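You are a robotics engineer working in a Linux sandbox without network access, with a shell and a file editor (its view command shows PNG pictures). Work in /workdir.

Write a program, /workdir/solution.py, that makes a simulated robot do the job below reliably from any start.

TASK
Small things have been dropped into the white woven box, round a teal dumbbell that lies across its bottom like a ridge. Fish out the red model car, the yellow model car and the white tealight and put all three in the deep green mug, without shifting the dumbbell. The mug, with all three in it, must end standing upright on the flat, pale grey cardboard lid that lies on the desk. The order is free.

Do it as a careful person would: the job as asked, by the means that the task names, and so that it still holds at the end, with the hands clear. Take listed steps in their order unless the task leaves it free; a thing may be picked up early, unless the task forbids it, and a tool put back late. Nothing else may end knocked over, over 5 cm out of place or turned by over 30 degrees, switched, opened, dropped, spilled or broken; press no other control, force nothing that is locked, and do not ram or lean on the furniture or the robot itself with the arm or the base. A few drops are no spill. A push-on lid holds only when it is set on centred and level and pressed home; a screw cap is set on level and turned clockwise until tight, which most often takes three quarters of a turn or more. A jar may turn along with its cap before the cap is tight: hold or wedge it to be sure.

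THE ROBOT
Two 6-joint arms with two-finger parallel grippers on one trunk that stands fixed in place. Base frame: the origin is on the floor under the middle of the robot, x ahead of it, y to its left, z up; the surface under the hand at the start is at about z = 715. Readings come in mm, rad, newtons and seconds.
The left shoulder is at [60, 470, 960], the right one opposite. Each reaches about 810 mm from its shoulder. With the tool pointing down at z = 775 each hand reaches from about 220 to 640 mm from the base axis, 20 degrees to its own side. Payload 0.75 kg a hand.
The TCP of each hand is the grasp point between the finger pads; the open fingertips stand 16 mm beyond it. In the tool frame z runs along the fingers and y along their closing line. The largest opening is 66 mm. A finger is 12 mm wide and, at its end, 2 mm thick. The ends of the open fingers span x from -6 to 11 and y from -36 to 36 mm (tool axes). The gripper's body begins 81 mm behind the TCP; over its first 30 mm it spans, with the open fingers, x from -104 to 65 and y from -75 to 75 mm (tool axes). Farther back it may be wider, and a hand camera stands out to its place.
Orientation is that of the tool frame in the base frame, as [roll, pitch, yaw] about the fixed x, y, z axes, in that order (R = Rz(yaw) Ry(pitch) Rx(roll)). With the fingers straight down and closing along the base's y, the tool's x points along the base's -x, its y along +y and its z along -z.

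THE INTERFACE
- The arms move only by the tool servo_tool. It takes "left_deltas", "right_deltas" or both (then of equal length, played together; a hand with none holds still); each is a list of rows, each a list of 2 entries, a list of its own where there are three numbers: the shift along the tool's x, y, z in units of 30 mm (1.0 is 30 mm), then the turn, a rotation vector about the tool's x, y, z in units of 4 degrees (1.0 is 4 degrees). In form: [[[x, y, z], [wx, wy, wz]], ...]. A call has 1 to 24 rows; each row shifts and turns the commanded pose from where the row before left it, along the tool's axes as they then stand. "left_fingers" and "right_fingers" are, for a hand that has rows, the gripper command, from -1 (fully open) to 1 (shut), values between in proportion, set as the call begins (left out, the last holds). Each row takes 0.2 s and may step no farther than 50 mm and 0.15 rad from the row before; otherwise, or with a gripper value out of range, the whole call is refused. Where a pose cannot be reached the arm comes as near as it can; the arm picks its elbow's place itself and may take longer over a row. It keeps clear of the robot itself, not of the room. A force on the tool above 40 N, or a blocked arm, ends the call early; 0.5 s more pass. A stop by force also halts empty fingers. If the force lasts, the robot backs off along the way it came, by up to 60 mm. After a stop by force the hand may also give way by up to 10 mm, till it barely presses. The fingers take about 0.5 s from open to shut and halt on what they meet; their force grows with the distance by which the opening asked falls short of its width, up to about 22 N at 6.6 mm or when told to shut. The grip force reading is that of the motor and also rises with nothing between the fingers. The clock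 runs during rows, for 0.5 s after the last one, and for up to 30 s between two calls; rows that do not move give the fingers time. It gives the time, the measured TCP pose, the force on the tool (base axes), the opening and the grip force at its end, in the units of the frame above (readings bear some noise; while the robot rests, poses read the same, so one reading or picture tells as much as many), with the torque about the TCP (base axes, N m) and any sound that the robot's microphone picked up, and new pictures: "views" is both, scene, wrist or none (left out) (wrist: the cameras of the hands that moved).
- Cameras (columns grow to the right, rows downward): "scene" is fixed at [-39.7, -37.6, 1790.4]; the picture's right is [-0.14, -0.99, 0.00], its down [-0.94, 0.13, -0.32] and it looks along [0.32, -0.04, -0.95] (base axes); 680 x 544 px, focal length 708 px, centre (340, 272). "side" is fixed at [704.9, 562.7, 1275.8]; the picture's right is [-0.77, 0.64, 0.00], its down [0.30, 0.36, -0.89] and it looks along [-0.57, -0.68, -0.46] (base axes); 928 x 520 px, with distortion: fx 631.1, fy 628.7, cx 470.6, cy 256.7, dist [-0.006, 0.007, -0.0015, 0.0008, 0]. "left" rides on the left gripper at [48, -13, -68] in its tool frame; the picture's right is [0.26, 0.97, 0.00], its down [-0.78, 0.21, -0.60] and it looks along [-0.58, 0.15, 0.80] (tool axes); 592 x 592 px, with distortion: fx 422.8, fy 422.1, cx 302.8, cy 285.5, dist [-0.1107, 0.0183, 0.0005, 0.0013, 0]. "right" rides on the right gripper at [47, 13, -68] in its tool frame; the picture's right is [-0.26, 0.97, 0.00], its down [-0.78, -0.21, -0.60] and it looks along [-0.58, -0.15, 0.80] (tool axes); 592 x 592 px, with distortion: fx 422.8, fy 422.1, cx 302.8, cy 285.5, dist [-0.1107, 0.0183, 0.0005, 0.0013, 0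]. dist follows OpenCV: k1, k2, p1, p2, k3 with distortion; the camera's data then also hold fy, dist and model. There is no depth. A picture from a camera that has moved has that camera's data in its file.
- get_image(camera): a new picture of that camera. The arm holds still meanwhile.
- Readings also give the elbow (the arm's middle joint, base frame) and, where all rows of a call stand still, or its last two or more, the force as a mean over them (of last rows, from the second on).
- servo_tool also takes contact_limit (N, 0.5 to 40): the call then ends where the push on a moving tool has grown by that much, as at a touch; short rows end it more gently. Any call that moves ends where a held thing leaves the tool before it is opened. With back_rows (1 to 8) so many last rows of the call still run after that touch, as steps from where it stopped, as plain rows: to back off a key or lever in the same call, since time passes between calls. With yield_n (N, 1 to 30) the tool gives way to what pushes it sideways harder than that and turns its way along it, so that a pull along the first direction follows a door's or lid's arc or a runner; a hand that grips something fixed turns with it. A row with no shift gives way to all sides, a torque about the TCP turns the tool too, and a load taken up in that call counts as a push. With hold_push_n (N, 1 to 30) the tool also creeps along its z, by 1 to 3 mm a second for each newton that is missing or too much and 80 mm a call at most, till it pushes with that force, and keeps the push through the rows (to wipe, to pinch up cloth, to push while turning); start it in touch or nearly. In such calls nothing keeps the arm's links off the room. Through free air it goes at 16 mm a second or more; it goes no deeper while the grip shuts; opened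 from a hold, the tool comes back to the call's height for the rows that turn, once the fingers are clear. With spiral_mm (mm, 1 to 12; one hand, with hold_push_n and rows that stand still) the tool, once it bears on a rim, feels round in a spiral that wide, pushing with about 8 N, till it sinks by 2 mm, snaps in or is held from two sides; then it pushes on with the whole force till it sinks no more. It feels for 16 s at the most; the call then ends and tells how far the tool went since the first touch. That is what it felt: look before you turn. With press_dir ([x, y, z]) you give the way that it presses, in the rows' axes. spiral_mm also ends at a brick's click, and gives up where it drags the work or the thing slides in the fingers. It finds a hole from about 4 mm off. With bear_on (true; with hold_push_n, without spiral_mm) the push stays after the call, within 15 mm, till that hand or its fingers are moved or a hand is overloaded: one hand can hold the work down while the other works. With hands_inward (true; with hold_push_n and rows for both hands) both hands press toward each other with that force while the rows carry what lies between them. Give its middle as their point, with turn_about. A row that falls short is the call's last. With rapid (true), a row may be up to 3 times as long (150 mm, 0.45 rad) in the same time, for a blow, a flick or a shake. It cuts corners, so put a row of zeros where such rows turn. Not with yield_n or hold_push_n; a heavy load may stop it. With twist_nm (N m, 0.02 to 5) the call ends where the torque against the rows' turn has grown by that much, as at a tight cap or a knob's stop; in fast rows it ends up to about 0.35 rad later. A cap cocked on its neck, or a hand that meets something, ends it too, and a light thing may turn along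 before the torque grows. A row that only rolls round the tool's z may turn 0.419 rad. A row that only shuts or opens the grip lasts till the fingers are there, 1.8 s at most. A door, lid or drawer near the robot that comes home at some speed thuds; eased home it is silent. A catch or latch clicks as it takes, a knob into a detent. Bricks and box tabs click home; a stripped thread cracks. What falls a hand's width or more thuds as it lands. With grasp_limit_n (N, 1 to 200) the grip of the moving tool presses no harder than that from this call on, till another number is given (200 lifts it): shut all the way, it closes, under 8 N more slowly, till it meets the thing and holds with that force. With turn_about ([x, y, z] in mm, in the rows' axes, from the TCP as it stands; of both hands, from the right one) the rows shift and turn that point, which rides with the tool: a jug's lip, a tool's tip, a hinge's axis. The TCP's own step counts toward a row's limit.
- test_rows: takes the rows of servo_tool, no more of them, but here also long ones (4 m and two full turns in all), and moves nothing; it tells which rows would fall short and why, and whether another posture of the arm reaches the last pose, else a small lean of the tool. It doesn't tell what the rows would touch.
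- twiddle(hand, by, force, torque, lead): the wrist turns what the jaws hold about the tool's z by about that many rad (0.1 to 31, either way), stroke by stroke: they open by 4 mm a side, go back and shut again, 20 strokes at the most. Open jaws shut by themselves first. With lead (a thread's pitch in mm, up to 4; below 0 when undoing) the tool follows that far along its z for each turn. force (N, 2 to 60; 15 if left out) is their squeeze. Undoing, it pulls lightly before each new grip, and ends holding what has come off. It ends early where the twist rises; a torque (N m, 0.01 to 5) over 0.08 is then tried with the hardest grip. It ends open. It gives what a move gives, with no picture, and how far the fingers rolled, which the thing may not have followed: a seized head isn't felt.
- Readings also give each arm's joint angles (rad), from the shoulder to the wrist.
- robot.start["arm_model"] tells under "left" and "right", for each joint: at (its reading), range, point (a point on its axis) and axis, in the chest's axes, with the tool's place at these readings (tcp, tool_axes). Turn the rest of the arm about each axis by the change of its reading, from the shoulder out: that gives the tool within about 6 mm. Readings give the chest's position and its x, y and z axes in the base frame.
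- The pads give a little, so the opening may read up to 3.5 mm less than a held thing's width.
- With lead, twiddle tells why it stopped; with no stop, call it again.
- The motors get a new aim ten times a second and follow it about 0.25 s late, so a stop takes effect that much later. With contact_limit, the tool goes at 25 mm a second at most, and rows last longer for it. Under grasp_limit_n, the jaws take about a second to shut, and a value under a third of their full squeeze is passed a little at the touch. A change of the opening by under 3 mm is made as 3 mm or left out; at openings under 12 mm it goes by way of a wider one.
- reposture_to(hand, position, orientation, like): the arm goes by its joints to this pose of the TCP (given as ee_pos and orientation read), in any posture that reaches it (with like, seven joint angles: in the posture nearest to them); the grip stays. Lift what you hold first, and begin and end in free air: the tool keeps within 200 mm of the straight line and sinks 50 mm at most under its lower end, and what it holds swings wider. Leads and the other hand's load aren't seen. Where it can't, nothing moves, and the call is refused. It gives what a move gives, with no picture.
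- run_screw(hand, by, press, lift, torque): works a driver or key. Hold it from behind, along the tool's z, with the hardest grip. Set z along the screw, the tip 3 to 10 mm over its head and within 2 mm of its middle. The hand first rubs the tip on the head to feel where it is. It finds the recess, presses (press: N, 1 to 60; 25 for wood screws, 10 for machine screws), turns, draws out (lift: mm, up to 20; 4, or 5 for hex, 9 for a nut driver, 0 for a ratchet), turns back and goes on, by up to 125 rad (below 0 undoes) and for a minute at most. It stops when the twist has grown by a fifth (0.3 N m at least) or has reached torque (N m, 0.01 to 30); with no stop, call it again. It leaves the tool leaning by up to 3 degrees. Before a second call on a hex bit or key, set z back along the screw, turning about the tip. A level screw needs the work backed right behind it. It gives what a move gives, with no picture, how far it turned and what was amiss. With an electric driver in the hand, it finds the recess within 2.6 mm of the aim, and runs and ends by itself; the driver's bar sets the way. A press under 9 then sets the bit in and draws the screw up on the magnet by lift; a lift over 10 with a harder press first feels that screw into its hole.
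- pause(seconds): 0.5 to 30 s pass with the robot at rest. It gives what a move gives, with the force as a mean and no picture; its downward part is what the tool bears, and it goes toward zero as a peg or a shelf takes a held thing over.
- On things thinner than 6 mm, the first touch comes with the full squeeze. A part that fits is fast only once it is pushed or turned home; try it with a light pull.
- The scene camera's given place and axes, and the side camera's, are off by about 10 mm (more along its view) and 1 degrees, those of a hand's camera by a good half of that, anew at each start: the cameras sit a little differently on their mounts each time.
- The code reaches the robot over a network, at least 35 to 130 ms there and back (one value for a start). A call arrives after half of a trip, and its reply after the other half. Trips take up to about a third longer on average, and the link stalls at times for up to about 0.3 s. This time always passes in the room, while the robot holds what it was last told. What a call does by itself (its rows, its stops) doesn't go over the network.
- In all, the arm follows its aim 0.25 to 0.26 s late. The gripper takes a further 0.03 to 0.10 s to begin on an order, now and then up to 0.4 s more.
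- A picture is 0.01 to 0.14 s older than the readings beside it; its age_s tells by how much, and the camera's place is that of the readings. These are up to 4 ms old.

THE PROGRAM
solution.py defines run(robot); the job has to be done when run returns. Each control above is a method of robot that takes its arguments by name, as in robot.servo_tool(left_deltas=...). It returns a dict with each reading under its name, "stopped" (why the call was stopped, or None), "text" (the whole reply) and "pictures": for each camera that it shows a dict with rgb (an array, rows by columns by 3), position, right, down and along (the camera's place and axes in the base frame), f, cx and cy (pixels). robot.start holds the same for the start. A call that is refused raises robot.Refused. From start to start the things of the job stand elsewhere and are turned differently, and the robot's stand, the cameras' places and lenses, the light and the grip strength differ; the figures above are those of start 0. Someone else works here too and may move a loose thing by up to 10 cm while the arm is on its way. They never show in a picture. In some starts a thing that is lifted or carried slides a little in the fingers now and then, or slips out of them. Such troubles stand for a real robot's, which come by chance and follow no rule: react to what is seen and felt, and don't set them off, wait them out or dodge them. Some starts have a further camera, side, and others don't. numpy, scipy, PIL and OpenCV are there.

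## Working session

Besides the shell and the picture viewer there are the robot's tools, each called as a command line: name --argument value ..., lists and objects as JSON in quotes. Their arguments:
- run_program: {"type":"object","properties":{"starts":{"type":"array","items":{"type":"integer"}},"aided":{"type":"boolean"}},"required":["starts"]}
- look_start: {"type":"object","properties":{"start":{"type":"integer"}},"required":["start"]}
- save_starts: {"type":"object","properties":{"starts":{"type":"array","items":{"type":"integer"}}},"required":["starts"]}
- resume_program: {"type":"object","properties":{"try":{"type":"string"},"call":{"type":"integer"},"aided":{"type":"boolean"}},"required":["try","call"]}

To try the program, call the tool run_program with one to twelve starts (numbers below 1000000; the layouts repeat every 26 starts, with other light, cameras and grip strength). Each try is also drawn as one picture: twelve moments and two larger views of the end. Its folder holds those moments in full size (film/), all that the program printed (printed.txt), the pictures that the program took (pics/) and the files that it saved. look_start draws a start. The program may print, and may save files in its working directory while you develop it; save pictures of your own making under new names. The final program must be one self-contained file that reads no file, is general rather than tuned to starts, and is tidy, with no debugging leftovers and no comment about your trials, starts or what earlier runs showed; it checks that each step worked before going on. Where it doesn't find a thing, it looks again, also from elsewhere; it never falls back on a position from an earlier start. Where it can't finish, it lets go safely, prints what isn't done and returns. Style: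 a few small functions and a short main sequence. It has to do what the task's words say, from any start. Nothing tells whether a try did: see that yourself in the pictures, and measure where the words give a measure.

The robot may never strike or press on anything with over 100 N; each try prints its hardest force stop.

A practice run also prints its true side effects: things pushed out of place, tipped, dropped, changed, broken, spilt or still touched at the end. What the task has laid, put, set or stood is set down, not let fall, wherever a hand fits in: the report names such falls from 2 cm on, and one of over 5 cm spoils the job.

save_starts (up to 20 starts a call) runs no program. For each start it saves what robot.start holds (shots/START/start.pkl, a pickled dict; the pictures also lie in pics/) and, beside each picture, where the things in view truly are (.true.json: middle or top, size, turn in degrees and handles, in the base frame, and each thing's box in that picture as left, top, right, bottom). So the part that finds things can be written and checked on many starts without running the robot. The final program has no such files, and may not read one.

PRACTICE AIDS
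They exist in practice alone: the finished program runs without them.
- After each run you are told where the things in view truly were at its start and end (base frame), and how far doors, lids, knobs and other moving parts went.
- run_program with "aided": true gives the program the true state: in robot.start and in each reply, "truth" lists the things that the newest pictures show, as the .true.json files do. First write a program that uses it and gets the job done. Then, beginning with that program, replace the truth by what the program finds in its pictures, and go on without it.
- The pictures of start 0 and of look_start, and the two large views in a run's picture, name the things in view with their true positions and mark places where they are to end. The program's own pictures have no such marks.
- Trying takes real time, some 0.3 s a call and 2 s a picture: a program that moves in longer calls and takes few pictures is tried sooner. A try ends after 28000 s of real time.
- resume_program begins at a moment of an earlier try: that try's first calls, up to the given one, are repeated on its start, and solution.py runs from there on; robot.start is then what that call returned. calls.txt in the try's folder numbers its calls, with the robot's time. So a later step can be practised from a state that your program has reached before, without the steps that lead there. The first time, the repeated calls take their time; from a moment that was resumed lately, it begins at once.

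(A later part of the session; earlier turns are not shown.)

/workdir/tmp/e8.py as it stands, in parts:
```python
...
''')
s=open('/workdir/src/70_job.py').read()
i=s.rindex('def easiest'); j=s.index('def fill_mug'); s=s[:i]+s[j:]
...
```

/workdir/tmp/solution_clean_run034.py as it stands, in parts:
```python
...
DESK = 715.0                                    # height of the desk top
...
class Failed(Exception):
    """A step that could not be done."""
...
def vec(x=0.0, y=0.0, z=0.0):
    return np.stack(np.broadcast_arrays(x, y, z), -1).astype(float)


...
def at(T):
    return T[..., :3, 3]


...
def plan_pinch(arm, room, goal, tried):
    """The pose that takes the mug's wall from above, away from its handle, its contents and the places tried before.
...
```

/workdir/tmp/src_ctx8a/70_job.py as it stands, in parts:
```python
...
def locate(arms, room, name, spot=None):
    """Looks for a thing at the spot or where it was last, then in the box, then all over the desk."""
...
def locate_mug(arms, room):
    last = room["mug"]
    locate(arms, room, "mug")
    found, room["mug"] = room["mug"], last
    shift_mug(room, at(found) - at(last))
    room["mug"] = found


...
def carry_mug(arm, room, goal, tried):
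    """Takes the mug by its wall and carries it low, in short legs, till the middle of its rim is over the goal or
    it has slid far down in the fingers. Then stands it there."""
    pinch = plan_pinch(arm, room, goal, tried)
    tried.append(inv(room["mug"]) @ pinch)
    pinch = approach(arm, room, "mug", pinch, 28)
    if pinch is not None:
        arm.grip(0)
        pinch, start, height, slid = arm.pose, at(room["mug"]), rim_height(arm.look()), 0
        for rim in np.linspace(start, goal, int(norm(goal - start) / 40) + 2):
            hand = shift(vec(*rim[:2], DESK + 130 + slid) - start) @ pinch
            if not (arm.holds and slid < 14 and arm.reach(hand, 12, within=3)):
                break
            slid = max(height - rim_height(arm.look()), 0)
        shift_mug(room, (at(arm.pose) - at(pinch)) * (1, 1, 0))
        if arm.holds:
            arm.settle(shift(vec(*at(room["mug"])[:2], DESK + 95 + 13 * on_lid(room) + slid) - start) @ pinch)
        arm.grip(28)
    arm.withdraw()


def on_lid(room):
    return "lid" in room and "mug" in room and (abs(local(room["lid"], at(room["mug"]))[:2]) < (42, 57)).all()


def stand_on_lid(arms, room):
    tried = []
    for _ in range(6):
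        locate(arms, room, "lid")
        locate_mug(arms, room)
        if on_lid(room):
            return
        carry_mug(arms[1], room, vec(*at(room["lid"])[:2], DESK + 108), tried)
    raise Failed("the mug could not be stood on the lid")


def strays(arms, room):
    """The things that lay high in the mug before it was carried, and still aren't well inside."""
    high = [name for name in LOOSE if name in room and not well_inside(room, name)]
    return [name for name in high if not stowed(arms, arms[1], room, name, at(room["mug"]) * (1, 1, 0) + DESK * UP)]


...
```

View /workdir/tmp/o.png

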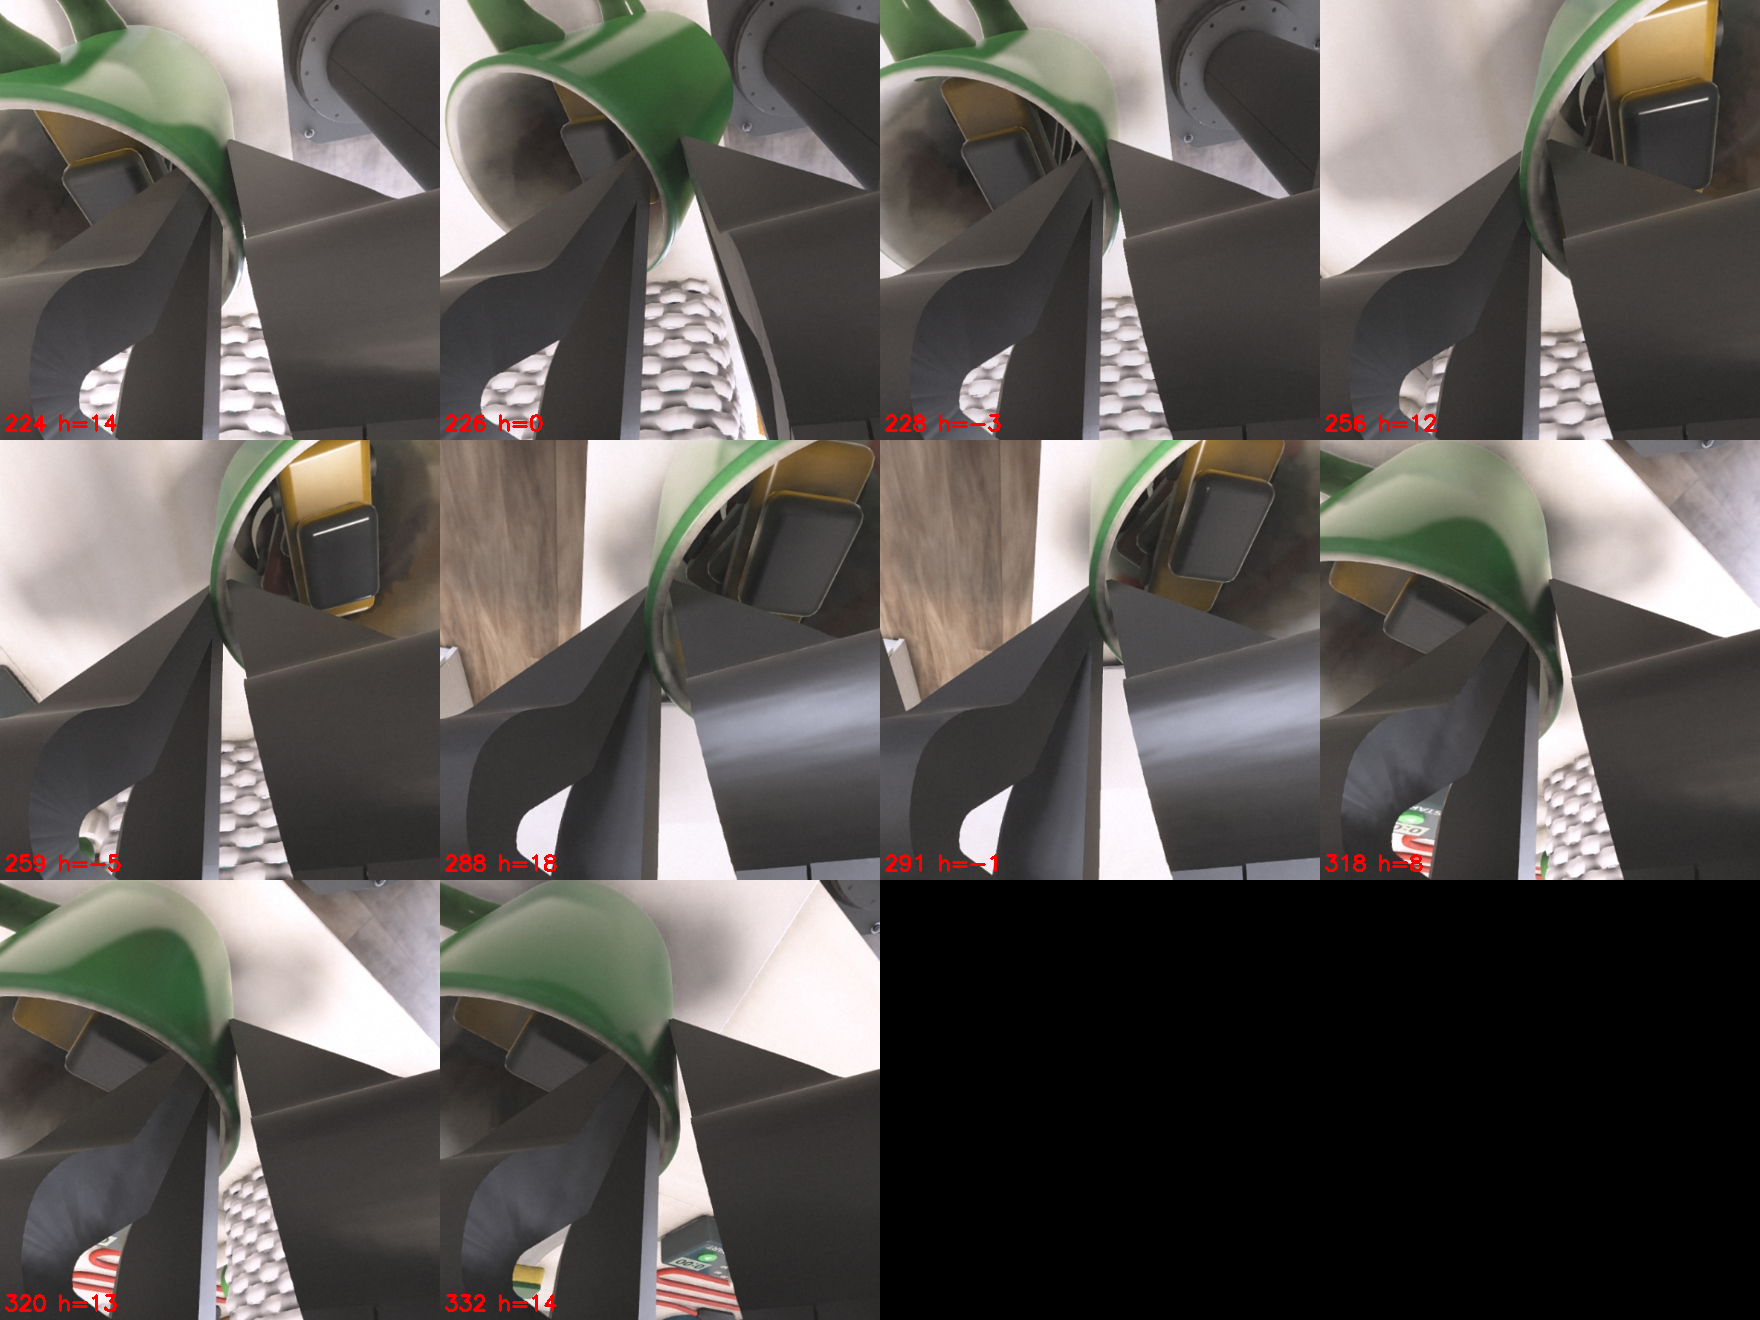

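```bash
cd /workdir && python - <<'EOF'
p='src/70_job.py'; s=open(p).read()
old=s[s.index('def stand_on_lid'):s.index('def strays')]
new='''def stand_on_lid(arms, room):
    tried = []
    while True:
        locate(arms, room, "lid")
        locate_mug(arms, room)
        if on_lid(room):
            return
        if len(tried) >= 12:
            raise Failed("the mug could not be stood on the lid")
        carry_mug(arms[1], room, vec(*at(room["lid"])[:2], DESK + 108), tried)


'''
s=s.replace(old,new)
s=s.replace('''    it has slid far down in the fingers. Then stands it there."""
    pinch = plan_pinch(arm, room, goal, tried)
''','''    it has slid far down in the fingers; each further try puts up with a little more. Then stands it there."""
    pinch = plan_pinch(arm, room, goal, tried[-2:])
''').replace('arm.holds and slid < 14 and','arm.holds and slid < 13 + len(tried) and')
open(p,'w').write(s)
EOF
./build.sh && diff solution.py tmp/solution_clean_run034.py; awk 'length>120' solution.py | wc -l; cp -r src tmp/src_ctx8b; cp solution.py tmp/solution_clean_run038.py
```

```text
1379 solution.py
1317,1318c1317,1318
<     it has slid far down in the fingers; each further try puts up with a little more. Then stands it there."""
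<     pinch = plan_pinch(arm, room, goal, tried[-2:])
---
>     it has slid far down in the fingers. Then stands it there."""
>     pinch = plan_pinch(arm, room, goal, tried)
1326c1326
<             if not (arm.holds and slid < 13 + len(tried) and arm.reach(hand, 12, within=3)):
---
>             if not (arm.holds and slid < 14 and arm.reach(hand, 12, within=3)):
1342c1342
<     while True:
---
>     for _ in range(6):
1347,1348d1346
<         if len(tried) >= 12:
<             raise Failed("the mug could not be stood on the lid")
1349a1348
>     raise Failed("the mug could not be stood on the lid")
0
```

run_program --starts '[30042,30043,30044,30045,30046,30047,30048,30049,30050,30051,30052,30053]'

```text
start 30042: the program ran to its end; ended at 564 s after 349 calls; force stops 0; side effects: none; picture: runs/038_start30042/film.png
truly, at the start (base frame, mm): model car middle [330.0, 230.0, 738.0], turned -90.0 degrees; mug middle [358.0, -107.0, 762.0], turned 12.0 degrees; model car middle [290.0, 70.0, 738.0], turned -90.0 degrees; tealight middle [370.0, 70.0, 731.0], turned -90.0 degrees; box lid middle [315.0, -416.0, 721.0], turned 118.0 degrees; dumbbell middle [330.0, 150.0, 756.0], turned 0.0 degrees; woven box middle [330.0, 150.0, 782.0], turned -90.0 degrees; model car front wheels middle [290.0, 51.0, 729.0], turned to -0.0 degrees (shut 0.0, open 360.0); model car rear wheels middle [290.0, 89.0, 729.0], turned to -0.0 degrees (shut 0.0, open 360.0); model car front wheels middle [330.0, 211.0, 729.0], turned to -0.0 degrees (shut 0.0, open 360.0); timer dial middle [524.0, -16.0, 759.0], turned to 0.0 degrees (shut 0.0, open 270.0); model car rear wheels middle [330.0, 249.0, 729.0], turned to -0.0 degrees (shut 0.0, open 360.0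); massage ball middle [560.0, 140.0, 752.0], turned -90.0 degrees; start key middle [507.0, -95.0, 751.0], slid to -0.0 (shut 0.0, open 2.0); stretch timer middle [520.0, -50.0, 733.0], turned -90.0 degrees; massage ball middle [560.0, 220.0, 752.0], turned -90.0 degrees
truly, at the end (base frame, mm): model car middle [314.0, -414.0, 789.0], turned 110.0 degrees; mug middle [332.0, -413.0, 775.0], turned 5.0 degrees; model car middle [313.0, -414.0, 764.0], turned 107.0 degrees; tealight middle [322.0, -427.0, 743.0], turned -67.0 degrees; box lid middle [315.0, -416.0, 721.0], turned 118.0 degrees; dumbbell middle [330.0, 150.0, 756.0], turned 0.0 degrees; model car rear wheels middle [321.0, -433.0, 783.0], turned to -614.0 degrees (shut 0.0, open 360.0); model car front wheels middle [308.0, -398.0, 777.0], turned to -382.1 degrees (shut 0.0, open 360.0); model car rear wheels middle [320.0, -433.0, 761.0], turned to 5.1 degrees (shut 0.0, open 360.0); model car front wheels middle [309.0, -398.0, 750.0], turned to 122.1 degrees (shut 0.0, open 360.0); left pedal middle [620.0, -638.0, 896.0], turned to -0.0 degrees (shut 0.0, open 360.0); woven box middle [330.0, 150.0, 782.0], turned -90.0 degrees; dumbbell middle [590.0, 350.0, 741.0], turned 5.0 degrees; face cloth middle [611.0, -371.0, 718.0], its own corners [[456.0, -213.0, 718.0], [453.0, -515.0, 718.0], [757.0, -523.0, 718.0], [759.0, -221.0, 718.0]], 100% lying open; massage ball middle [560.0, 220.0, 752.0], turned -90.0 degrees
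truly, parts that move: model car front wheels turns from 0 (shut) to 360 (open) degrees: -0 at the start, -0 to -0 on the way, 0 at the end; model car rear wheels turns from 0 (shut) to 360 (open) degrees: -0 at the start, -0 to -0 on the way, 0 at the end; model car front wheels turns from 0 (shut) to 360 (open) degrees: -0 at the start, -0 to -0 on the way, 0 at the end; timer dial turns from 0 (shut) to 270 (open) degrees: 0 at the start, 0 to 0 on the way, 0 at the end; model car rear wheels turns from 0 (shut) to 360 (open) degrees: -0 at the start, -0 to -0 on the way, 0 at the end; start key slides from 0 (shut) to 2 (open) mm: -0 at the start, -0 to -0 on the way, -0 at the end; model car rear wheels turns from 0 (shut) to 360 (open) degrees: -0 at the start, -615.5 to 8.5 on the way, -614.9 at the end; left pedal turns from 0 (shut) to 360 (open) degrees: -0 at the start, -0 to -0 on the way, -0 at the end

start 30043: the program ran to its end; ended at 379 s after 226 calls; force stops 0; side effects: none; picture: runs/038_start30043/film.png
truly, at the start (base frame, mm): model car middle [380.0, 230.0, 738.0], turned -90.0 degrees; mug middle [308.0, -104.0, 762.0], turned -94.0 degrees; model car middle [340.0, 70.0, 738.0], turned -90.0 degrees; tealight middle [420.0, 70.0, 731.0], turned -90.0 degrees; box lid middle [362.0, -370.0, 721.0], turned -102.0 degrees; dumbbell middle [380.0, 150.0, 756.0], turned 0.0 degrees; woven box middle [380.0, 150.0, 782.0], turned -90.0 degrees; model car rear wheels middle [340.0, 89.0, 729.0], turned to -0.0 degrees (shut 0.0, open 360.0); model car front wheels middle [380.0, 211.0, 729.0], turned to -0.0 degrees (shut 0.0, open 360.0); model car front wheels middle [340.0, 51.0, 729.0], turned to -0.0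 degrees (shut 0.0, open 360.0); model car rear wheels middle [380.0, 249.0, 729.0], turned to -0.0 degrees (shut 0.0, open 360.0); start key middle [557.0, -95.0, 751.0], slid to -0.0 (shut 0.0, open 2.0); timer dial middle [574.0, -16.0, 759.0], turned to 0.0 degrees (shut 0.0, open 270.0); stretch timer middle [570.0, -50.0, 733.0], turned -90.0 degrees; hourglass middle [685.0, -155.0, 777.0], turned -90.0 degrees; massage ball middle [610.0, 140.0, 752.0], turned -90.0 degrees
truly, at the end (base frame, mm): model car middle [365.0, -364.0, 787.0], turned -40.0 degrees; mug middle [364.0, -384.0, 775.0], turned -93.0 degrees; model car middle [364.0, -365.0, 764.0], turned 114.0 degrees; tealight middle [367.0, -380.0, 743.0], turned -46.0 degrees; box lid middle [362.0, -370.0, 721.0], turned -102.0 degrees; dumbbell middle [380.0, 150.0, 756.0], turned 0.0 degrees; model car front wheels middle [380.0, -378.0, 782.0], turned to 146.9 degrees (shut 0.0, open 360.0); model car rear wheels middle [351.0, -354.0, 775.0], turned to -92.4 degrees (shut 0.0, open 360.0); model car rear wheels middle [372.0, -384.0, 760.0], turned to 156.4 degrees (shut 0.0, open 360.0); woven box middle [380.0, 150.0, 782.0], turned -90.0 degrees; left pedal middle [670.0, -638.0, 896.0], turned to -0.0 degrees (shut 0.0, open 360.0); dumbbell middle [630.0, 450.0, 741.0], turned -6.0 degrees; dumbbell middle [640.0, 350.0, 741.0], turned 5.0 degrees
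truly, parts that move: model car rear wheels turns from 0 (shut) to 360 (open) degrees: -0 at the start, -0 to -0 on the way, -0 at the end; model car front wheels turns from 0 (shut) to 360 (open) degrees: -0 at the start, -0 to -0 on the way, 0 at the end; model car front wheels turns from 0 (shut) to 360 (open) degrees: -0 at the start, -0 to -0 on the way, -0 at the end; model car rear wheels turns from 0 (shut) to 360 (open) degrees: -0 at the start, -0 to -0 on the way, 0 at the end; start key slides from 0 (shut) to 2 (open) mm: -0 at the start, -0 to -0 on the way, -0 at the end; timer dial turns from 0 (shut) to 270 (open) degrees: 0 at the start, 0 to 0 on the way, 0 at the end; model car rear wheels turns from 0 (shut) to 360 (open) degrees: -0 at the start, -93.7 to 156.4 on the way, 156.4 at the end; model car front wheels turns from 0 (shut) to 360 (open) degrees: -0 at the start, -0 to 146.9 on the way, 146.9 at the end

start 30044: the program ran to its end; ended at 812 s after 343 calls; force stops 0; side effects: none; picture: runs/038_start30044/film.png
truly, at the start (base frame, mm): model car middle [380.0, 280.0, 738.0], turned -90.0 degrees; mug middle [318.0, -16.0, 762.0], turned -175.0 degrees; model car middle [340.0, 120.0, 738.0], turned -90.0 degrees; tealight middle [420.0, 120.0, 731.0], turned -90.0 degrees; box lid middle [331.0, -236.0, 721.0], turned -5.0 degrees; dumbbell middle [380.0, 200.0, 756.0], turned 0.0 degrees; woven box middle [380.0, 200.0, 782.0], turned -90.0 degrees; model car rear wheels middle [340.0, 139.0, 729.0], turned to -0.0 degrees (shut 0.0, open 360.0); model car front wheels middle [340.0, 101.0, 729.0], turned to -0.0 degrees (shut 0.0, open 360.0); model car front wheels middle [380.0, 261.0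, 729.0], turned to -0.0 degrees (shut 0.0, open 360.0); model car rear wheels middle [380.0, 299.0, 729.0], turned to -0.0 degrees (shut 0.0, open 360.0); start key middle [557.0, -45.0, 751.0], slid to -0.0 (shut 0.0, open 2.0); timer dial middle [575.0, 34.0, 759.0], turned to 0.0 degrees (shut 0.0, open 270.0); stretch timer middle [570.0, 0.0, 733.0], turned -90.0 degrees; massage ball middle [610.0, 190.0, 752.0], turned -90.0 degrees; hourglass middle [685.0, -105.0, 777.0], turned -90.0 degrees
truly, at the end (base frame, mm): model car middle [381.0, 280.0, 738.0], turned -90.0 degrees; mug middle [318.0, -16.0, 762.0], turned -175.0 degrees; model car middle [340.0, 120.0, 738.0], turned -89.0 degrees; tealight middle [333.0, 124.0, 757.0], turned -75.0 degrees; box lid middle [331.0, -236.0, 721.0], turned -5.0 degrees; dumbbell middle [381.0, 199.0, 756.0], turned 0.0 degrees; model car rear wheels middle [381.0, 299.0, 729.0], turned to -5.9 degrees (shut 0.0, open 360.0); model car front wheels middle [381.0, 261.0, 729.0], turned to -5.8 degrees (shut 0.0, open 360.0); woven box middle [381.0, 199.0, 782.0], turned -90.0 degrees; left pedal middle [670.0, -588.0, 896.0], turned to -0.0 degrees (shut 0.0, open 360.0); dumbbell middle [630.0, 500.0, 741.0], turned -6.0 degrees; model car rear wheels middle [340.0, 139.0, 729.0], turned to -12.4 degrees (shut 0.0, open 360.0); dumbbell middle [640.0, 400.0, 741.0], turned 5.0 degrees; massage ball middle [610.0, 270.0, 752.0], turned -90.0 degrees
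truly, parts that move: model car rear wheels turns from 0 (shut) to 360 (open) degrees: -0 at the start, -12.4 to -0 on the way, -12.4 at the end; model car front wheels turns from 0 (shut) to 360 (open) degrees: -0 at the start, -0 to -0 on the way, 0 at the end; model car front wheels turns from 0 (shut) to 360 (open) degrees: -0 at the start, -0 to -0 on the way, 0 at the end; model car rear wheels turns from 0 (shut) to 360 (open) degrees: -0 at the start, -0 to -0 on the way, 0 at the end; start key slides from 0 (shut) to 2 (open) mm: -0 at the start, -0 to -0 on the way, -0 at the end; timer dial turns from 0 (shut) to 270 (open) degrees: 0 at the start, 0 to 0 on the way, 0 at the end; model car front wheels turns from 0 (shut) to 360 (open) degrees: -0 at the start, -5.9 to -0 on the way, -5.8 at the end; model car rear wheels turns from 0 (shut) to 360 (open) degrees: -5.9 at the start, -6 to -5.9 on the way, -6 at the end
Stopped: the tealight was not found.
Not done: the tealight isn't well inside the mug.
Not done: the red car isn't well inside the mug.
Not done: the yellow car isn't well inside the mug.
Not done: the mug isn't on the lid.

start 30045: the program ran to its end; ended at 444 s after 280 calls; force stops 0; side effects: none; picture: runs/038_start30045/film.png
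truly, at the start (base frame, mm): model car middle [380.0, 330.0, 738.0], turned -90.0 degrees; mug middle [317.0, -1.0, 762.0], turned 27.0 degrees; model car middle [340.0, 170.0, 738.0], turned -90.0 degrees; tealight middle [420.0, 170.0, 731.0], turned -90.0 degrees; box lid middle [333.0, -296.0, 721.0], turned -143.0 degrees; dumbbell middle [380.0, 250.0, 756.0], turned 0.0 degrees; woven box middle [380.0, 250.0, 782.0], turned -90.0 degrees; start key middle [557.0, 5.0, 751.0], slid to -0.0 (shut 0.0, open 2.0); model car front wheels middle [340.0, 151.0, 729.0], turned to -0.0 degrees (shut 0.0, open 360.0); timer dial middle [575.0, 84.0, 759.0], turned to 0.0 degrees (shut 0.0, open 270.0); model car rear wheels middle [340.0, 189.0, 729.0], turned to -0.0 degrees (shut 0.0, open 360.0); stretch timer middle [570.0, 50.0, 733.0], turned -90.0 degrees; model car front wheels middle [380.0, 311.0, 729.0], turned to -0.0 degrees (shut 0.0, open 360.0); model car rear wheels middle [380.0, 349.0, 729.0], turned to -0.0 degrees (shut 0.0, open 360.0); hourglass middle [685.0, -55.0, 777.0], turned -90.0 degrees; massage ball middle [610.0, 240.0, 752.0], turned -90.0 degrees
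truly, at the end (base frame, mm): model car middle [319.0, -293.0, 791.0], turned 66.0 degrees; mug middle [349.0, -287.0, 775.0], turned 27.0 degrees; model car middle [349.0, -283.0, 766.0], turned -145.0 degrees; tealight middle [335.0, -311.0, 754.0], turned 168.0 degrees; box lid middle [333.0, -296.0, 721.0], turned -143.0 degrees; dumbbell middle [380.0, 250.0, 756.0], turned 0.0 degrees; model car front wheels middle [332.0, -280.0, 800.0], turned to -4.6 degrees (shut 0.0, open 360.0); model car rear wheels middle [321.0, -305.0, 774.0], turned to -2.4 degrees (shut 0.0, open 360.0); model car rear wheels middle [342.0, -288.0, 785.0], turned to -3.7 degrees (shut 0.0, open 360.0); model car front wheels middle [342.0, -288.0, 747.0], turned to 2.5 degrees (shut 0.0, open 360.0); woven box middle [380.0, 250.0, 782.0], turned -90.0 degrees; left pedal middle [670.0, -538.0, 896.0], turned to -0.0 degrees (shut 0.0, open 360.0); massage ball middle [610.0, 320.0, 752.0], turned -90.0 degrees; dumbbell middle [630.0, 550.0, 741.0], turned -6.0 degrees; dumbbell middle [640.0, 450.0, 741.0], turned 5.0 degrees
truly, parts that move: start key slides from 0 (shut) to 2 (open) mm: -0 at the start, -0 to -0 on the way, -0 at the end; model car front wheels turns from 0 (shut) to 360 (open) degrees: -0 at the start, -3.7 to -0 on the way, -3.7 at the end; timer dial turns from 0 (shut) to 270 (open) degrees: 0 at the start, 0 to 0 on the way, 0 at the end; model car rear wheels turns from 0 (shut) to 360 (open) degrees: -0 at the start, -0 to -0 on the way, 0 at the end; model car front wheels turns from 0 (shut) to 360 (open) degrees: -0 at the start, -0 to -0 on the way, 0 at the end; model car rear wheels turns from 0 (shut) to 360 (open) degrees: -0 at the start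, -0 to -0 on the way, 0 at the end; left pedal turns from 0 (shut) to 360 (open) degrees: -0 at the start, -0 to -0 on the way, -0 at the end; model car rear wheels turns from 0 (shut) to 360 (open) degrees: 0 at the start, -8.9 to 0.4 on the way, 0.4 at the end

start 30046: the program ran to its end; ended at 347 s after 234 calls; force stops 0; side effects: none; picture: runs/038_start30046/film.png
truly, at the start (base frame, mm): model car middle [430.0, 280.0, 738.0], turned -90.0 degrees; mug middle [369.0, -40.0, 762.0], turned 22.0 degrees; model car middle [390.0, 120.0, 738.0], turned -90.0 degrees; tealight middle [470.0, 120.0, 731.0], turned -90.0 degrees; box lid middle [411.0, -359.0, 721.0], turned 32.0 degrees; dumbbell middle [430.0, 200.0, 756.0], turned 0.0 degrees; woven box middle [430.0, 200.0, 782.0], turned -90.0 degrees; model car rear wheels middle [390.0, 139.0, 729.0], turned to -0.0 degrees (shut 0.0, open 360.0); model car front wheels middle [390.0, 101.0, 729.0], turned to -0.0 degrees (shut 0.0, open 360.0); model car front wheels middle [430.0, 261.0, 729.0], turned to -0.0 degrees (shut 0.0, open 360.0); model car rear wheels middle [430.0, 299.0, 729.0], turned to -0.0 degrees (shut 0.0, open 360.0); start key middle [607.0, -45.0, 751.0], slid to -0.0 (shut 0.0, open 2.0); stretch timer middle [620.0, 0.0, 733.0], turned -90.0 degrees; timer dial middle [625.0, 34.0, 759.0], turned to 0.0 degrees (shut 0.0, open 270.0)
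truly, at the end (base frame, mm): model car middle [410.0, -363.0, 789.0], turned -10.0 degrees; mug middle [427.0, -355.0, 775.0], turned 22.0 degrees; model car middle [410.0, -362.0, 765.0], turned 176.0 degrees; tealight middle [415.0, -363.0, 743.0], turned -85.0 degrees; box lid middle [411.0, -359.0, 721.0], turned 32.0 degrees; dumbbell middle [430.0, 200.0, 756.0], turned 0.0 degrees; model car rear wheels middle [393.0, -359.0, 778.0], turned to -220.9 degrees (shut 0.0, open 360.0); model car front wheels middle [430.0, -366.0, 783.0], turned to 1.5 degrees (shut 0.0, open 360.0); woven box middle [430.0, 200.0, 782.0], turned -90.0 degrees; left pedal middle [720.0, -588.0, 896.0], turned to -0.0 degrees (shut 0.0, open 360.0)
truly, parts that move: model car rear wheels turns from 0 (shut) to 360 (open) degrees: -0 at the start, -0 to -0 on the way, -0 at the end; model car front wheels turns from 0 (shut) to 360 (open) degrees: -0 at the start, -0 to -0 on the way, -0 at the end; model car front wheels turns from 0 (shut) to 360 (open) degrees: -0 at the start, -0 to -0 on the way, 0 at the end; model car rear wheels turns from 0 (shut) to 360 (open) degrees: -0 at the start, -0 to -0 on the way, 0 at the end; start key slides from 0 (shut) to 2 (open) mm: -0 at the start, -0 to -0 on the way, -0 at the end; timer dial turns from 0 (shut) to 270 (open) degrees: 0 at the start, 0 to 0 on the way, 0 at the end; model car front wheels turns from 0 (shut) to 360 (open) degrees: -0 at the start, -2.1 to 108.5 on the way, 1.5 at the end; left pedal turns from 0 (shut) to 360 (open) degrees: -0 at the start, -0 to -0 on the way, -0 at the end

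start 30047: the program ran to its end; ended at 358 s after 217 calls; force stops 0; side effects: none; picture: runs/038_start30047/film.png
truly, at the start (base frame, mm): model car middle [330.0, 180.0, 738.0], turned -90.0 degrees; mug middle [331.0, -155.0, 762.0], turned 0.0 degrees; model car middle [290.0, 20.0, 738.0], turned -90.0 degrees; tealight middle [370.0, 20.0, 731.0], turned -90.0 degrees; box lid middle [317.0, -377.0, 721.0], turned 141.0 degrees; dumbbell middle [330.0, 100.0, 756.0], turned 0.0 degrees; woven box middle [330.0, 100.0, 782.0], turned -90.0 degrees; model car rear wheels middle [290.0, 39.0, 729.0], turned to -0.0 degrees (shut 0.0, open 360.0); model car front wheels middle [290.0, 1.0, 729.0], turned to -0.0 degrees (shut 0.0, open 360.0); model car front wheels middle [330.0, 161.0, 729.0], turned to -0.0 degrees (shut 0.0, open 360.0); timer dial middle [524.0, -66.0, 759.0], turned to 0.0 degrees (shut 0.0, open 270.0); model car rear wheels middle [330.0, 199.0, 729.0], turned to -0.0 degrees (shut 0.0, open 360.0); massage ball middle [560.0, 90.0, 752.0], turned -90.0 degrees; stretch timer middle [520.0, -100.0, 733.0], turned -90.0 degrees; start key middle [507.0, -145.0, 751.0], slid to -0.0 (shut 0.0, open 2.0); massage ball middle [560.0, 170.0, 752.0], turned -90.0 degrees
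truly, at the end (base frame, mm): model car middle [332.0, -385.0, 782.0], turned 144.0 degrees; mug middle [336.0, -378.0, 775.0], turned -2.0 degrees; model car middle [309.0, -359.0, 783.0], turned -173.0 degrees; tealight middle [309.0, -368.0, 743.0], turned 135.0 degrees; box lid middle [317.0, -377.0, 721.0], turned 141.0 degrees; dumbbell middle [330.0, 100.0, 756.0], turned 0.0 degrees; model car rear wheels middle [332.0, -379.0, 802.0], turned to -140.3 degrees (shut 0.0, open 360.0); model car rear wheels middle [313.0, -367.0, 802.0], turned to -63.4 degrees (shut 0.0, open 360.0); model car front wheels middle [326.0, -375.0, 764.0], turned to 101.0 degrees (shut 0.0, open 360.0); model car front wheels middle [313.0, -367.0, 764.0], turned to -14.9 degrees (shut 0.0, open 360.0); dumbbell middle [580.0, 400.0, 741.0], turned -6.0 degrees; left pedal middle [620.0, -688.0, 896.0], turned to -0.0 degrees (shut 0.0, open 360.0); dumbbell middle [590.0, 300.0, 741.0], turned 5.0 degrees; face cloth middle [611.0, -421.0, 718.0], its own corners [[456.0, -263.0, 718.0], [453.0, -565.0, 718.0], [757.0, -573.0, 718.0], [759.0, -271.0, 718.0]], 100% lying open; woven box middle [330.0, 100.0, 782.0], turned -90.0 degrees
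truly, parts that move: model car rear wheels turns from 0 (shut) to 360 (open) degrees: -0 at the start, -0 to -0 on the way, 0 at the end; model car front wheels turns from 0 (shut) to 360 (open) degrees: -0 at the start, -0 to -0 on the way, 0 at the end; model car front wheels turns from 0 (shut) to 360 (open) degrees: -0 at the start, -0 to -0 on the way, 0 at the end; timer dial turns from 0 (shut) to 270 (open) degrees: 0 at the start, 0 to 0 on the way, 0 at the end; model car rear wheels turns from 0 (shut) to 360 (open) degrees: -0 at the start, -0 to -0 on the way, 0 at the end; start key slides from 0 (shut) to 2 (open) mm: -0 at the start, -0 to -0 on the way, -0 at the end; model car rear wheels turns from 0 (shut) to 360 (open) degrees: -0 at the start, -0 to 2.6 on the way, -0 at the end; model car front wheels turns from 0 (shut) to 360 (open) degrees: -0 at the start, -2.9 to 101 on the way, 101 at the end

start 30048: the program ran to its end; ended at 382 s after 246 calls; force stops 0; side effects: none; picture: runs/038_start30048/film.png
truly, at the start (base frame, mm): model car middle [380.0, 230.0, 738.0], turned -90.0 degrees; mug middle [300.0, -103.0, 762.0], turned -146.0 degrees; model car middle [340.0, 70.0, 738.0], turned -90.0 degrees; tealight middle [420.0, 70.0, 731.0], turned -90.0 degrees; box lid middle [349.0, -415.0, 721.0], turned 122.0 degrees; dumbbell middle [380.0, 150.0, 756.0], turned 0.0 degrees; woven box middle [380.0, 150.0, 782.0], turned -90.0 degrees; model car rear wheels middle [340.0, 89.0, 729.0], turned to -0.0 degrees (shut 0.0, open 360.0); model car front wheels middle [340.0, 51.0, 729.0], turned to -0.0 degrees (shut 0.0, open 360.0); model car front wheels middle [380.0, 211.0, 729.0], turned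 to -0.0 degrees (shut 0.0, open 360.0); model car rear wheels middle [380.0, 249.0, 729.0], turned to -0.0 degrees (shut 0.0, open 360.0); start key middle [557.0, -95.0, 751.0], slid to -0.0 (shut 0.0, open 2.0); timer dial middle [575.0, -15.0, 759.0], turned to 0.0 degrees (shut 0.0, open 270.0); massage ball middle [610.0, 140.0, 752.0], turned -90.0 degrees; stretch timer middle [570.0, -50.0, 733.0], turned -90.0 degrees; massage ball middle [610.0, 220.0, 752.0], turned -90.0 degrees
truly, at the end (base frame, mm): model car middle [342.0, -412.0, 797.0], turned 21.0 degrees; mug middle [332.0, -425.0, 775.0], turned -144.0 degrees; model car middle [354.0, -412.0, 767.0], turned -169.0 degrees; tealight middle [330.0, -423.0, 754.0], turned -69.0 degrees; box lid middle [349.0, -415.0, 721.0], turned 122.0 degrees; dumbbell middle [380.0, 150.0, 756.0], turned 0.0 degrees; model car front wheels middle [362.0, -406.0, 799.0], turned to -24.6 degrees (shut 0.0, open 360.0); model car rear wheels middle [331.0, -418.0, 780.0], turned to -273.9 degrees (shut 0.0, open 360.0); model car rear wheels middle [371.0, -409.0, 780.0], turned to 103.8 degrees (shut 0.0, open 360.0); model car front wheels middle [353.0, -413.0, 746.0], turned to 40.3 degrees (shut 0.0, open 360.0); woven box middle [380.0, 150.0, 782.0], turned -90.0 degrees; left pedal middle [670.0, -638.0, 896.0], turned to -0.0 degrees (shut 0.0, open 360.0)
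truly, parts that move: model car rear wheels turns from 0 (shut) to 360 (open) degrees: -0 at the start, -0 to 0.2 on the way, 0.2 at the end; model car front wheels turns from 0 (shut) to 360 (open) degrees: -0 at the start, -0 to 0.2 on the way, 0.2 at the end; model car front wheels turns from 0 (shut) to 360 (open) degrees: -0 at the start, -0 to 0.2 on the way, 0.2 at the end; model car rear wheels turns from 0 (shut) to 360 (open) degrees: -0 at the start, -0 to 0.2 on the way, 0.2 at the end; start key slides from 0 (shut) to 2 (open) mm: -0 at the start, -0 to -0 on the way, -0 at the end; timer dial turns from 0 (shut) to 270 (open) degrees: 0 at the start, 0 to 0 on the way, 0 at the end; model car rear wheels turns from 0 (shut) to 360 (open) degrees: -0 at the start, -274.1 to -0 on the way, -274.1 at the end; model car front wheels turns from 0 (shut) to 360 (open) degrees: -0 at the start, -24.7 to 4.3 on the way, -24.7 at the end

start 30049: the program ran to its end; ended at 1598 s after 866 calls; force stops 0; side effects: none; picture: runs/038_start30049/film.png
truly, at the start (base frame, mm): model car middle [380.0, 230.0, 738.0], turned -90.0 degrees; mug middle [401.0, -84.0, 762.0], turned -155.0 degrees; model car middle [340.0, 70.0, 738.0], turned -90.0 degrees; tealight middle [420.0, 70.0, 731.0], turned -90.0 degrees; box lid middle [330.0, -285.0, 721.0], turned 2.0 degrees; dumbbell middle [380.0, 150.0, 756.0], turned 0.0 degrees; woven box middle [380.0, 150.0, 782.0], turned -90.0 degrees; model car rear wheels middle [340.0, 89.0, 729.0], turned to -0.0 degrees (shut 0.0, open 360.0); model car front wheels middle [340.0, 51.0, 729.0], turned to -0.0 degrees (shut 0.0, open 360.0); model car front wheels middle [380.0,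 211.0, 729.0], turned to -0.0 degrees (shut 0.0, open 360.0); model car rear wheels middle [380.0, 249.0, 729.0], turned to -0.0 degrees (shut 0.0, open 360.0); timer dial middle [574.0, -16.0, 759.0], turned to 0.0 degrees (shut 0.0, open 270.0); massage ball middle [610.0, 140.0, 752.0], turned -90.0 degrees; massage ball middle [610.0, 220.0, 752.0], turned -90.0 degrees; ball tray middle [610.0, 180.0, 730.0], turned -90.0 degrees; stretch timer middle [570.0, -50.0, 733.0], turned -90.0 degrees
truly, at the end (base frame, mm): model car middle [382.0, 204.0, 738.0], turned -88.0 degrees; mug middle [401.0, -84.0, 762.0], turned -155.0 degrees; model car middle [361.0, 67.0, 738.0], turned -103.0 degrees; tealight middle [428.0, 42.0, 731.0], turned -89.0 degrees; box lid middle [330.0, -285.0, 721.0], turned 2.0 degrees; dumbbell middle [384.0, 123.0, 756.0], turned 1.0 degrees; model car rear wheels middle [381.0, 223.0, 729.0], turned to -5.9 degrees (shut 0.0, open 360.0); model car front wheels middle [382.0, 185.0, 729.0], turned to -5.9 degrees (shut 0.0, open 360.0); left pedal middle [670.0, -638.0, 896.0], turned to -0.0 degrees (shut 0.0, open 360.0); dumbbell middle [630.0, 450.0, 741.0], turned -6.0 degrees; woven box middle [384.0, 123.0, 782.0], turned -88.0 degrees; dumbbell middle [640.0, 350.0, 741.0], turned 5.0 degrees
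truly, parts that move: model car rear wheels turns from 0 (shut) to 360 (open) degrees: -0 at the start, -0 to -0 on the way, 0 at the end; model car front wheels turns from 0 (shut) to 360 (open) degrees: -0 at the start, -0 to -0 on the way, 0 at the end; model car front wheels turns from 0 (shut) to 360 (open) degrees: -0 at the start, -0 to -0 on the way, -0 at the end; model car rear wheels turns from 0 (shut) to 360 (open) degrees: -0 at the start, -0 to -0 on the way, -0 at the end; timer dial turns from 0 (shut) to 270 (open) degrees: 0 at the start, 0 to 0 on the way, 0 at the end; start key slides from 0 (shut) to 2 (open) mm: -0 at the start, -0 to -0 on the way, -0 at the end; model car rear wheels turns from 0 (shut) to 360 (open) degrees: -0 at the start, -363.1 to 79.8 on the way, -5.9 at the end; model car front wheels turns from 0 (shut) to 360 (open) degrees: -0 at the start, -346.6 to 53.4 on the way, -5.9 at the end
Stopped: the tealight could not be fetched.
Not done: the tealight isn't well inside the mug.
Not done: the red car isn't well inside the mug.
Not done: the yellow car isn't well inside the mug.
Not done: the mug isn't on the lid.

start 30050: the program ran to its end; ended at 393 s after 238 calls; force stops 0; side effects: none; picture: runs/038_start30050/film.png
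truly, at the start (base frame, mm): model car middle [430.0, 230.0, 738.0], turned -90.0 degrees; mug middle [468.0, -75.0, 762.0], turned -13.0 degrees; model car middle [390.0, 70.0, 738.0], turned -90.0 degrees; tealight middle [470.0, 70.0, 731.0], turned -90.0 degrees; box lid middle [423.0, -358.0, 721.0], turned 91.0 degrees; dumbbell middle [430.0, 150.0, 756.0], turned 0.0 degrees; woven box middle [430.0, 150.0, 782.0], turned -90.0 degrees; model car rear wheels middle [390.0, 89.0, 729.0], turned to -0.0 degrees (shut 0.0, open 360.0); model car front wheels middle [390.0, 51.0, 729.0], turned to -0.0 degrees (shut 0.0, open 360.0); model car front wheels middle [430.0, 211.0, 729.0], turned to -0.0 degrees (shut 0.0, open 360.0); model car rear wheels middle [430.0, 249.0, 729.0], turned to -0.0 degrees (shut 0.0, open 360.0); timer dial middle [624.0, -16.0, 759.0], turned to 0.0 degrees (shut 0.0, open 270.0); massage ball middle [660.0, 140.0, 752.0], turned -90.0 degrees; massage ball middle [660.0, 220.0, 752.0], turned -90.0 degrees; stretch timer middle [620.0, -50.0, 733.0], turned -90.0 degrees; ball tray middle [660.0, 180.0, 730.0], turned -90.0 degrees
truly, at the end (base frame, mm): model car middle [435.0, -363.0, 812.0], turned 21.0 degrees; mug middle [441.0, -362.0, 775.0], turned -17.0 degrees; model car middle [423.0, -357.0, 767.0], turned -119.0 degrees; tealight middle [410.0, -355.0, 743.0], turned -110.0 degrees; box lid middle [423.0, -358.0, 721.0], turned 91.0 degrees; dumbbell middle [430.0, 150.0, 756.0], turned 0.0 degrees; model car front wheels middle [447.0, -366.0, 829.0], turned to 130.9 degrees (shut 0.0, open 360.0); model car rear wheels middle [438.0, -369.0, 792.0], turned to -0.4 degrees (shut 0.0, open 360.0);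 model car front wheels middle [421.0, -378.0, 767.0], turned to -49.4 degrees (shut 0.0, open 360.0); model car rear wheels middle [440.0, -345.0, 764.0], turned to -402.1 degrees (shut 0.0, open 360.0); woven box middle [430.0, 150.0, 782.0], turned -90.0 degrees
truly, parts that move: model car rear wheels turns from 0 (shut) to 360 (open) degrees: -0 at the start, -0 to -0 on the way, 0 at the end; model car front wheels turns from 0 (shut) to 360 (open) degrees: -0 at the start, -0 to -0 on the way, 0 at the end; model car front wheels turns from 0 (shut) to 360 (open) degrees: -0 at the start, -0 to -0 on the way, 0 at the end; model car rear wheels turns from 0 (shut) to 360 (open) degrees: -0 at the start, -0 to -0 on the way, -0 at the end; timer dial turns from 0 (shut) to 270 (open) degrees: 0 at the start, 0 to 0 on the way, 0 at the end; model car rear wheels turns from 0 (shut) to 360 (open) degrees: -0 at the start, -0 to -0 on the way, -0 at the end; model car front wheels turns from 0 (shut) to 360 (open) degrees: -0 at the start, -51.2 to 115.9 on the way, 115.9 at the end; start key slides from 0 (shut) to 2 (open) mm: -0 at the start, -0 to -0 on the way, -0 at the end

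start 30051: the program ran to its end; ended at 342 s after 219 calls; force stops 0; side effects: none; picture: runs/038_start30051/film.png
truly, at the start (base frame, mm): model car middle [380.0, 230.0, 738.0], turned -90.0 degrees; mug middle [418.0, -111.0, 762.0], turned -160.0 degrees; model car middle [340.0, 70.0, 738.0], turned -90.0 degrees; tealight middle [420.0, 70.0, 731.0], turned -90.0 degrees; box lid middle [335.0, -367.0, 721.0], turned 72.0 degrees; dumbbell middle [380.0, 150.0, 756.0], turned 0.0 degrees; woven box middle [380.0, 150.0, 782.0], turned -90.0 degrees; model car rear wheels middle [340.0, 89.0, 729.0], turned to -0.0 degrees (shut 0.0, open 360.0); model car front wheels middle [340.0, 51.0, 729.0], turned to -0.0 degrees (shut 0.0, open 360.0); model car front wheels middle [380.0, 211.0, 729.0], turned to -0.0 degrees (shut 0.0, open 360.0); model car rear wheels middle [380.0, 249.0, 729.0], turned to -0.0 degrees (shut 0.0, open 360.0); timer dial middle [574.0, -16.0, 759.0], turned to 0.0 degrees (shut 0.0, open 270.0)
truly, at the end (base frame, mm): model car middle [335.0, -366.0, 787.0], turned -61.0 degrees; mug middle [317.0, -371.0, 775.0], turned -167.0 degrees; model car middle [335.0, -367.0, 764.0], turned 143.0 degrees; tealight middle [324.0, -370.0, 743.0], turned -174.0 degrees; box lid middle [335.0, -367.0, 721.0], turned 72.0 degrees; dumbbell middle [380.0, 150.0, 756.0], turned 0.0 degrees; model car front wheels middle [344.0, -384.0, 780.0], turned to -18.8 degrees (shut 0.0, open 360.0); model car rear wheels middle [326.0, -351.0, 777.0], turned to -104.8 degrees (shut 0.0, open 360.0); model car rear wheels middle [349.0, -378.0, 753.0], turned to -8.1 degrees (shut 0.0, open 360.0); model car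 front wheels middle [319.0, -355.0, 757.0], turned to 43.7 degrees (shut 0.0, open 360.0); woven box middle [380.0, 150.0, 782.0], turned -90.0 degrees; left pedal middle [670.0, -638.0, 896.0], turned to -0.0 degrees (shut 0.0, open 360.0); dumbbell middle [640.0, 350.0, 741.0], turned 5.0 degrees
truly, parts that move: model car rear wheels turns from 0 (shut) to 360 (open) degrees: -0 at the start, -0 to -0 on the way, 0 at the end; model car front wheels turns from 0 (shut) to 360 (open) degrees: -0 at the start, -0 to -0 on the way, 0 at the end; model car front wheels turns from 0 (shut) to 360 (open) degrees: -0 at the start, -0 to -0 on the way, 0 at the end; model car rear wheels turns from 0 (shut) to 360 (open) degrees: -0 at the start, -0 to -0 on the way, 0 at the end; timer dial turns from 0 (shut) to 270 (open) degrees: 0 at the start, 0 to 0 on the way, 0 at the end; model car rear wheels turns from 0 (shut) to 360 (open) degrees: -0 at the start, -8.1 to 4.7 on the way, -8.1 at the end; model car front wheels turns from 0 (shut) to 360 (open) degrees: -0 at the start, -6.8 to -0 on the way, -6.8 at the end; left pedal turns from 0 (shut) to 360 (open) degrees: -0 at the start, -0 to -0 on the way, -0 at the end

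start 30052: the program ran to its end; ended at 358 s after 223 calls; force stops 0; side effects: none; picture: runs/038_start30052/film.png
truly, at the start (base frame, mm): model car middle [380.0, 280.0, 738.0], turned -90.0 degrees; mug middle [335.0, -70.0, 762.0], turned -24.0 degrees; model car middle [340.0, 120.0, 738.0], turned -90.0 degrees; tealight middle [420.0, 120.0, 731.0], turned -90.0 degrees; box lid middle [334.0, -308.0, 721.0], turned -51.0 degrees; dumbbell middle [380.0, 200.0, 756.0], turned 0.0 degrees; woven box middle [380.0, 200.0, 782.0], turned -90.0 degrees; model car rear wheels middle [340.0, 139.0, 729.0], turned to -0.0 degrees (shut 0.0, open 360.0); model car front wheels middle [380.0, 261.0, 729.0], turned to -0.0 degrees (shut 0.0, open 360.0); model car front wheels middle [340.0, 101.0, 729.0], turned to -0.0 degrees (shut 0.0, open 360.0); model car rear wheels middle [380.0, 299.0, 729.0], turned to -0.0 degrees (shut 0.0, open 360.0); start key middle [557.0, -45.0, 751.0], slid to -0.0 (shut 0.0, open 2.0); massage ball middle [610.0, 190.0, 752.0], turned -90.0 degrees; timer dial middle [575.0, 34.0, 759.0], turned to 0.0 degrees (shut 0.0, open 270.0); massage ball middle [610.0, 270.0, 752.0], turned -90.0 degrees; ball tray middle [610.0, 230.0, 730.0], turned -90.0 degrees
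truly, at the end (base frame, mm): model car middle [345.0, -314.0, 785.0], turned -113.0 degrees; mug middle [353.0, -312.0, 775.0], turned -21.0 degrees; model car middle [319.0, -295.0, 783.0], turned 3.0 degrees; tealight middle [341.0, -296.0, 743.0], turned -94.0 degrees; box lid middle [334.0, -308.0, 721.0], turned -51.0 degrees; dumbbell middle [380.0, 200.0, 756.0], turned 0.0 degrees; model car front wheels middle [332.0, -320.0, 801.0], turned to 122.8 degrees (shut 0.0, open 360.0); model car rear wheels middle [325.0, -299.0, 802.0], turned to -98.2 degrees (shut 0.0, open 360.0); model car rear wheels middle [341.0, -300.0, 770.0], turned to -68.2 degrees (shut 0.0, open 360.0); model car front wheels middle [328.0, -299.0, 764.0], turned to 5.1 degrees (shut 0.0, open 360.0); woven box middle [380.0, 200.0, 782.0], turned -90.0 degrees; left pedal middle [670.0, -588.0, 896.0], turned to -0.0 degrees (shut 0.0, open 360.0); dumbbell middle [640.0, 400.0, 741.0], turned 5.0 degrees; massage ball middle [610.0, 270.0, 752.0], turned -90.0 degrees
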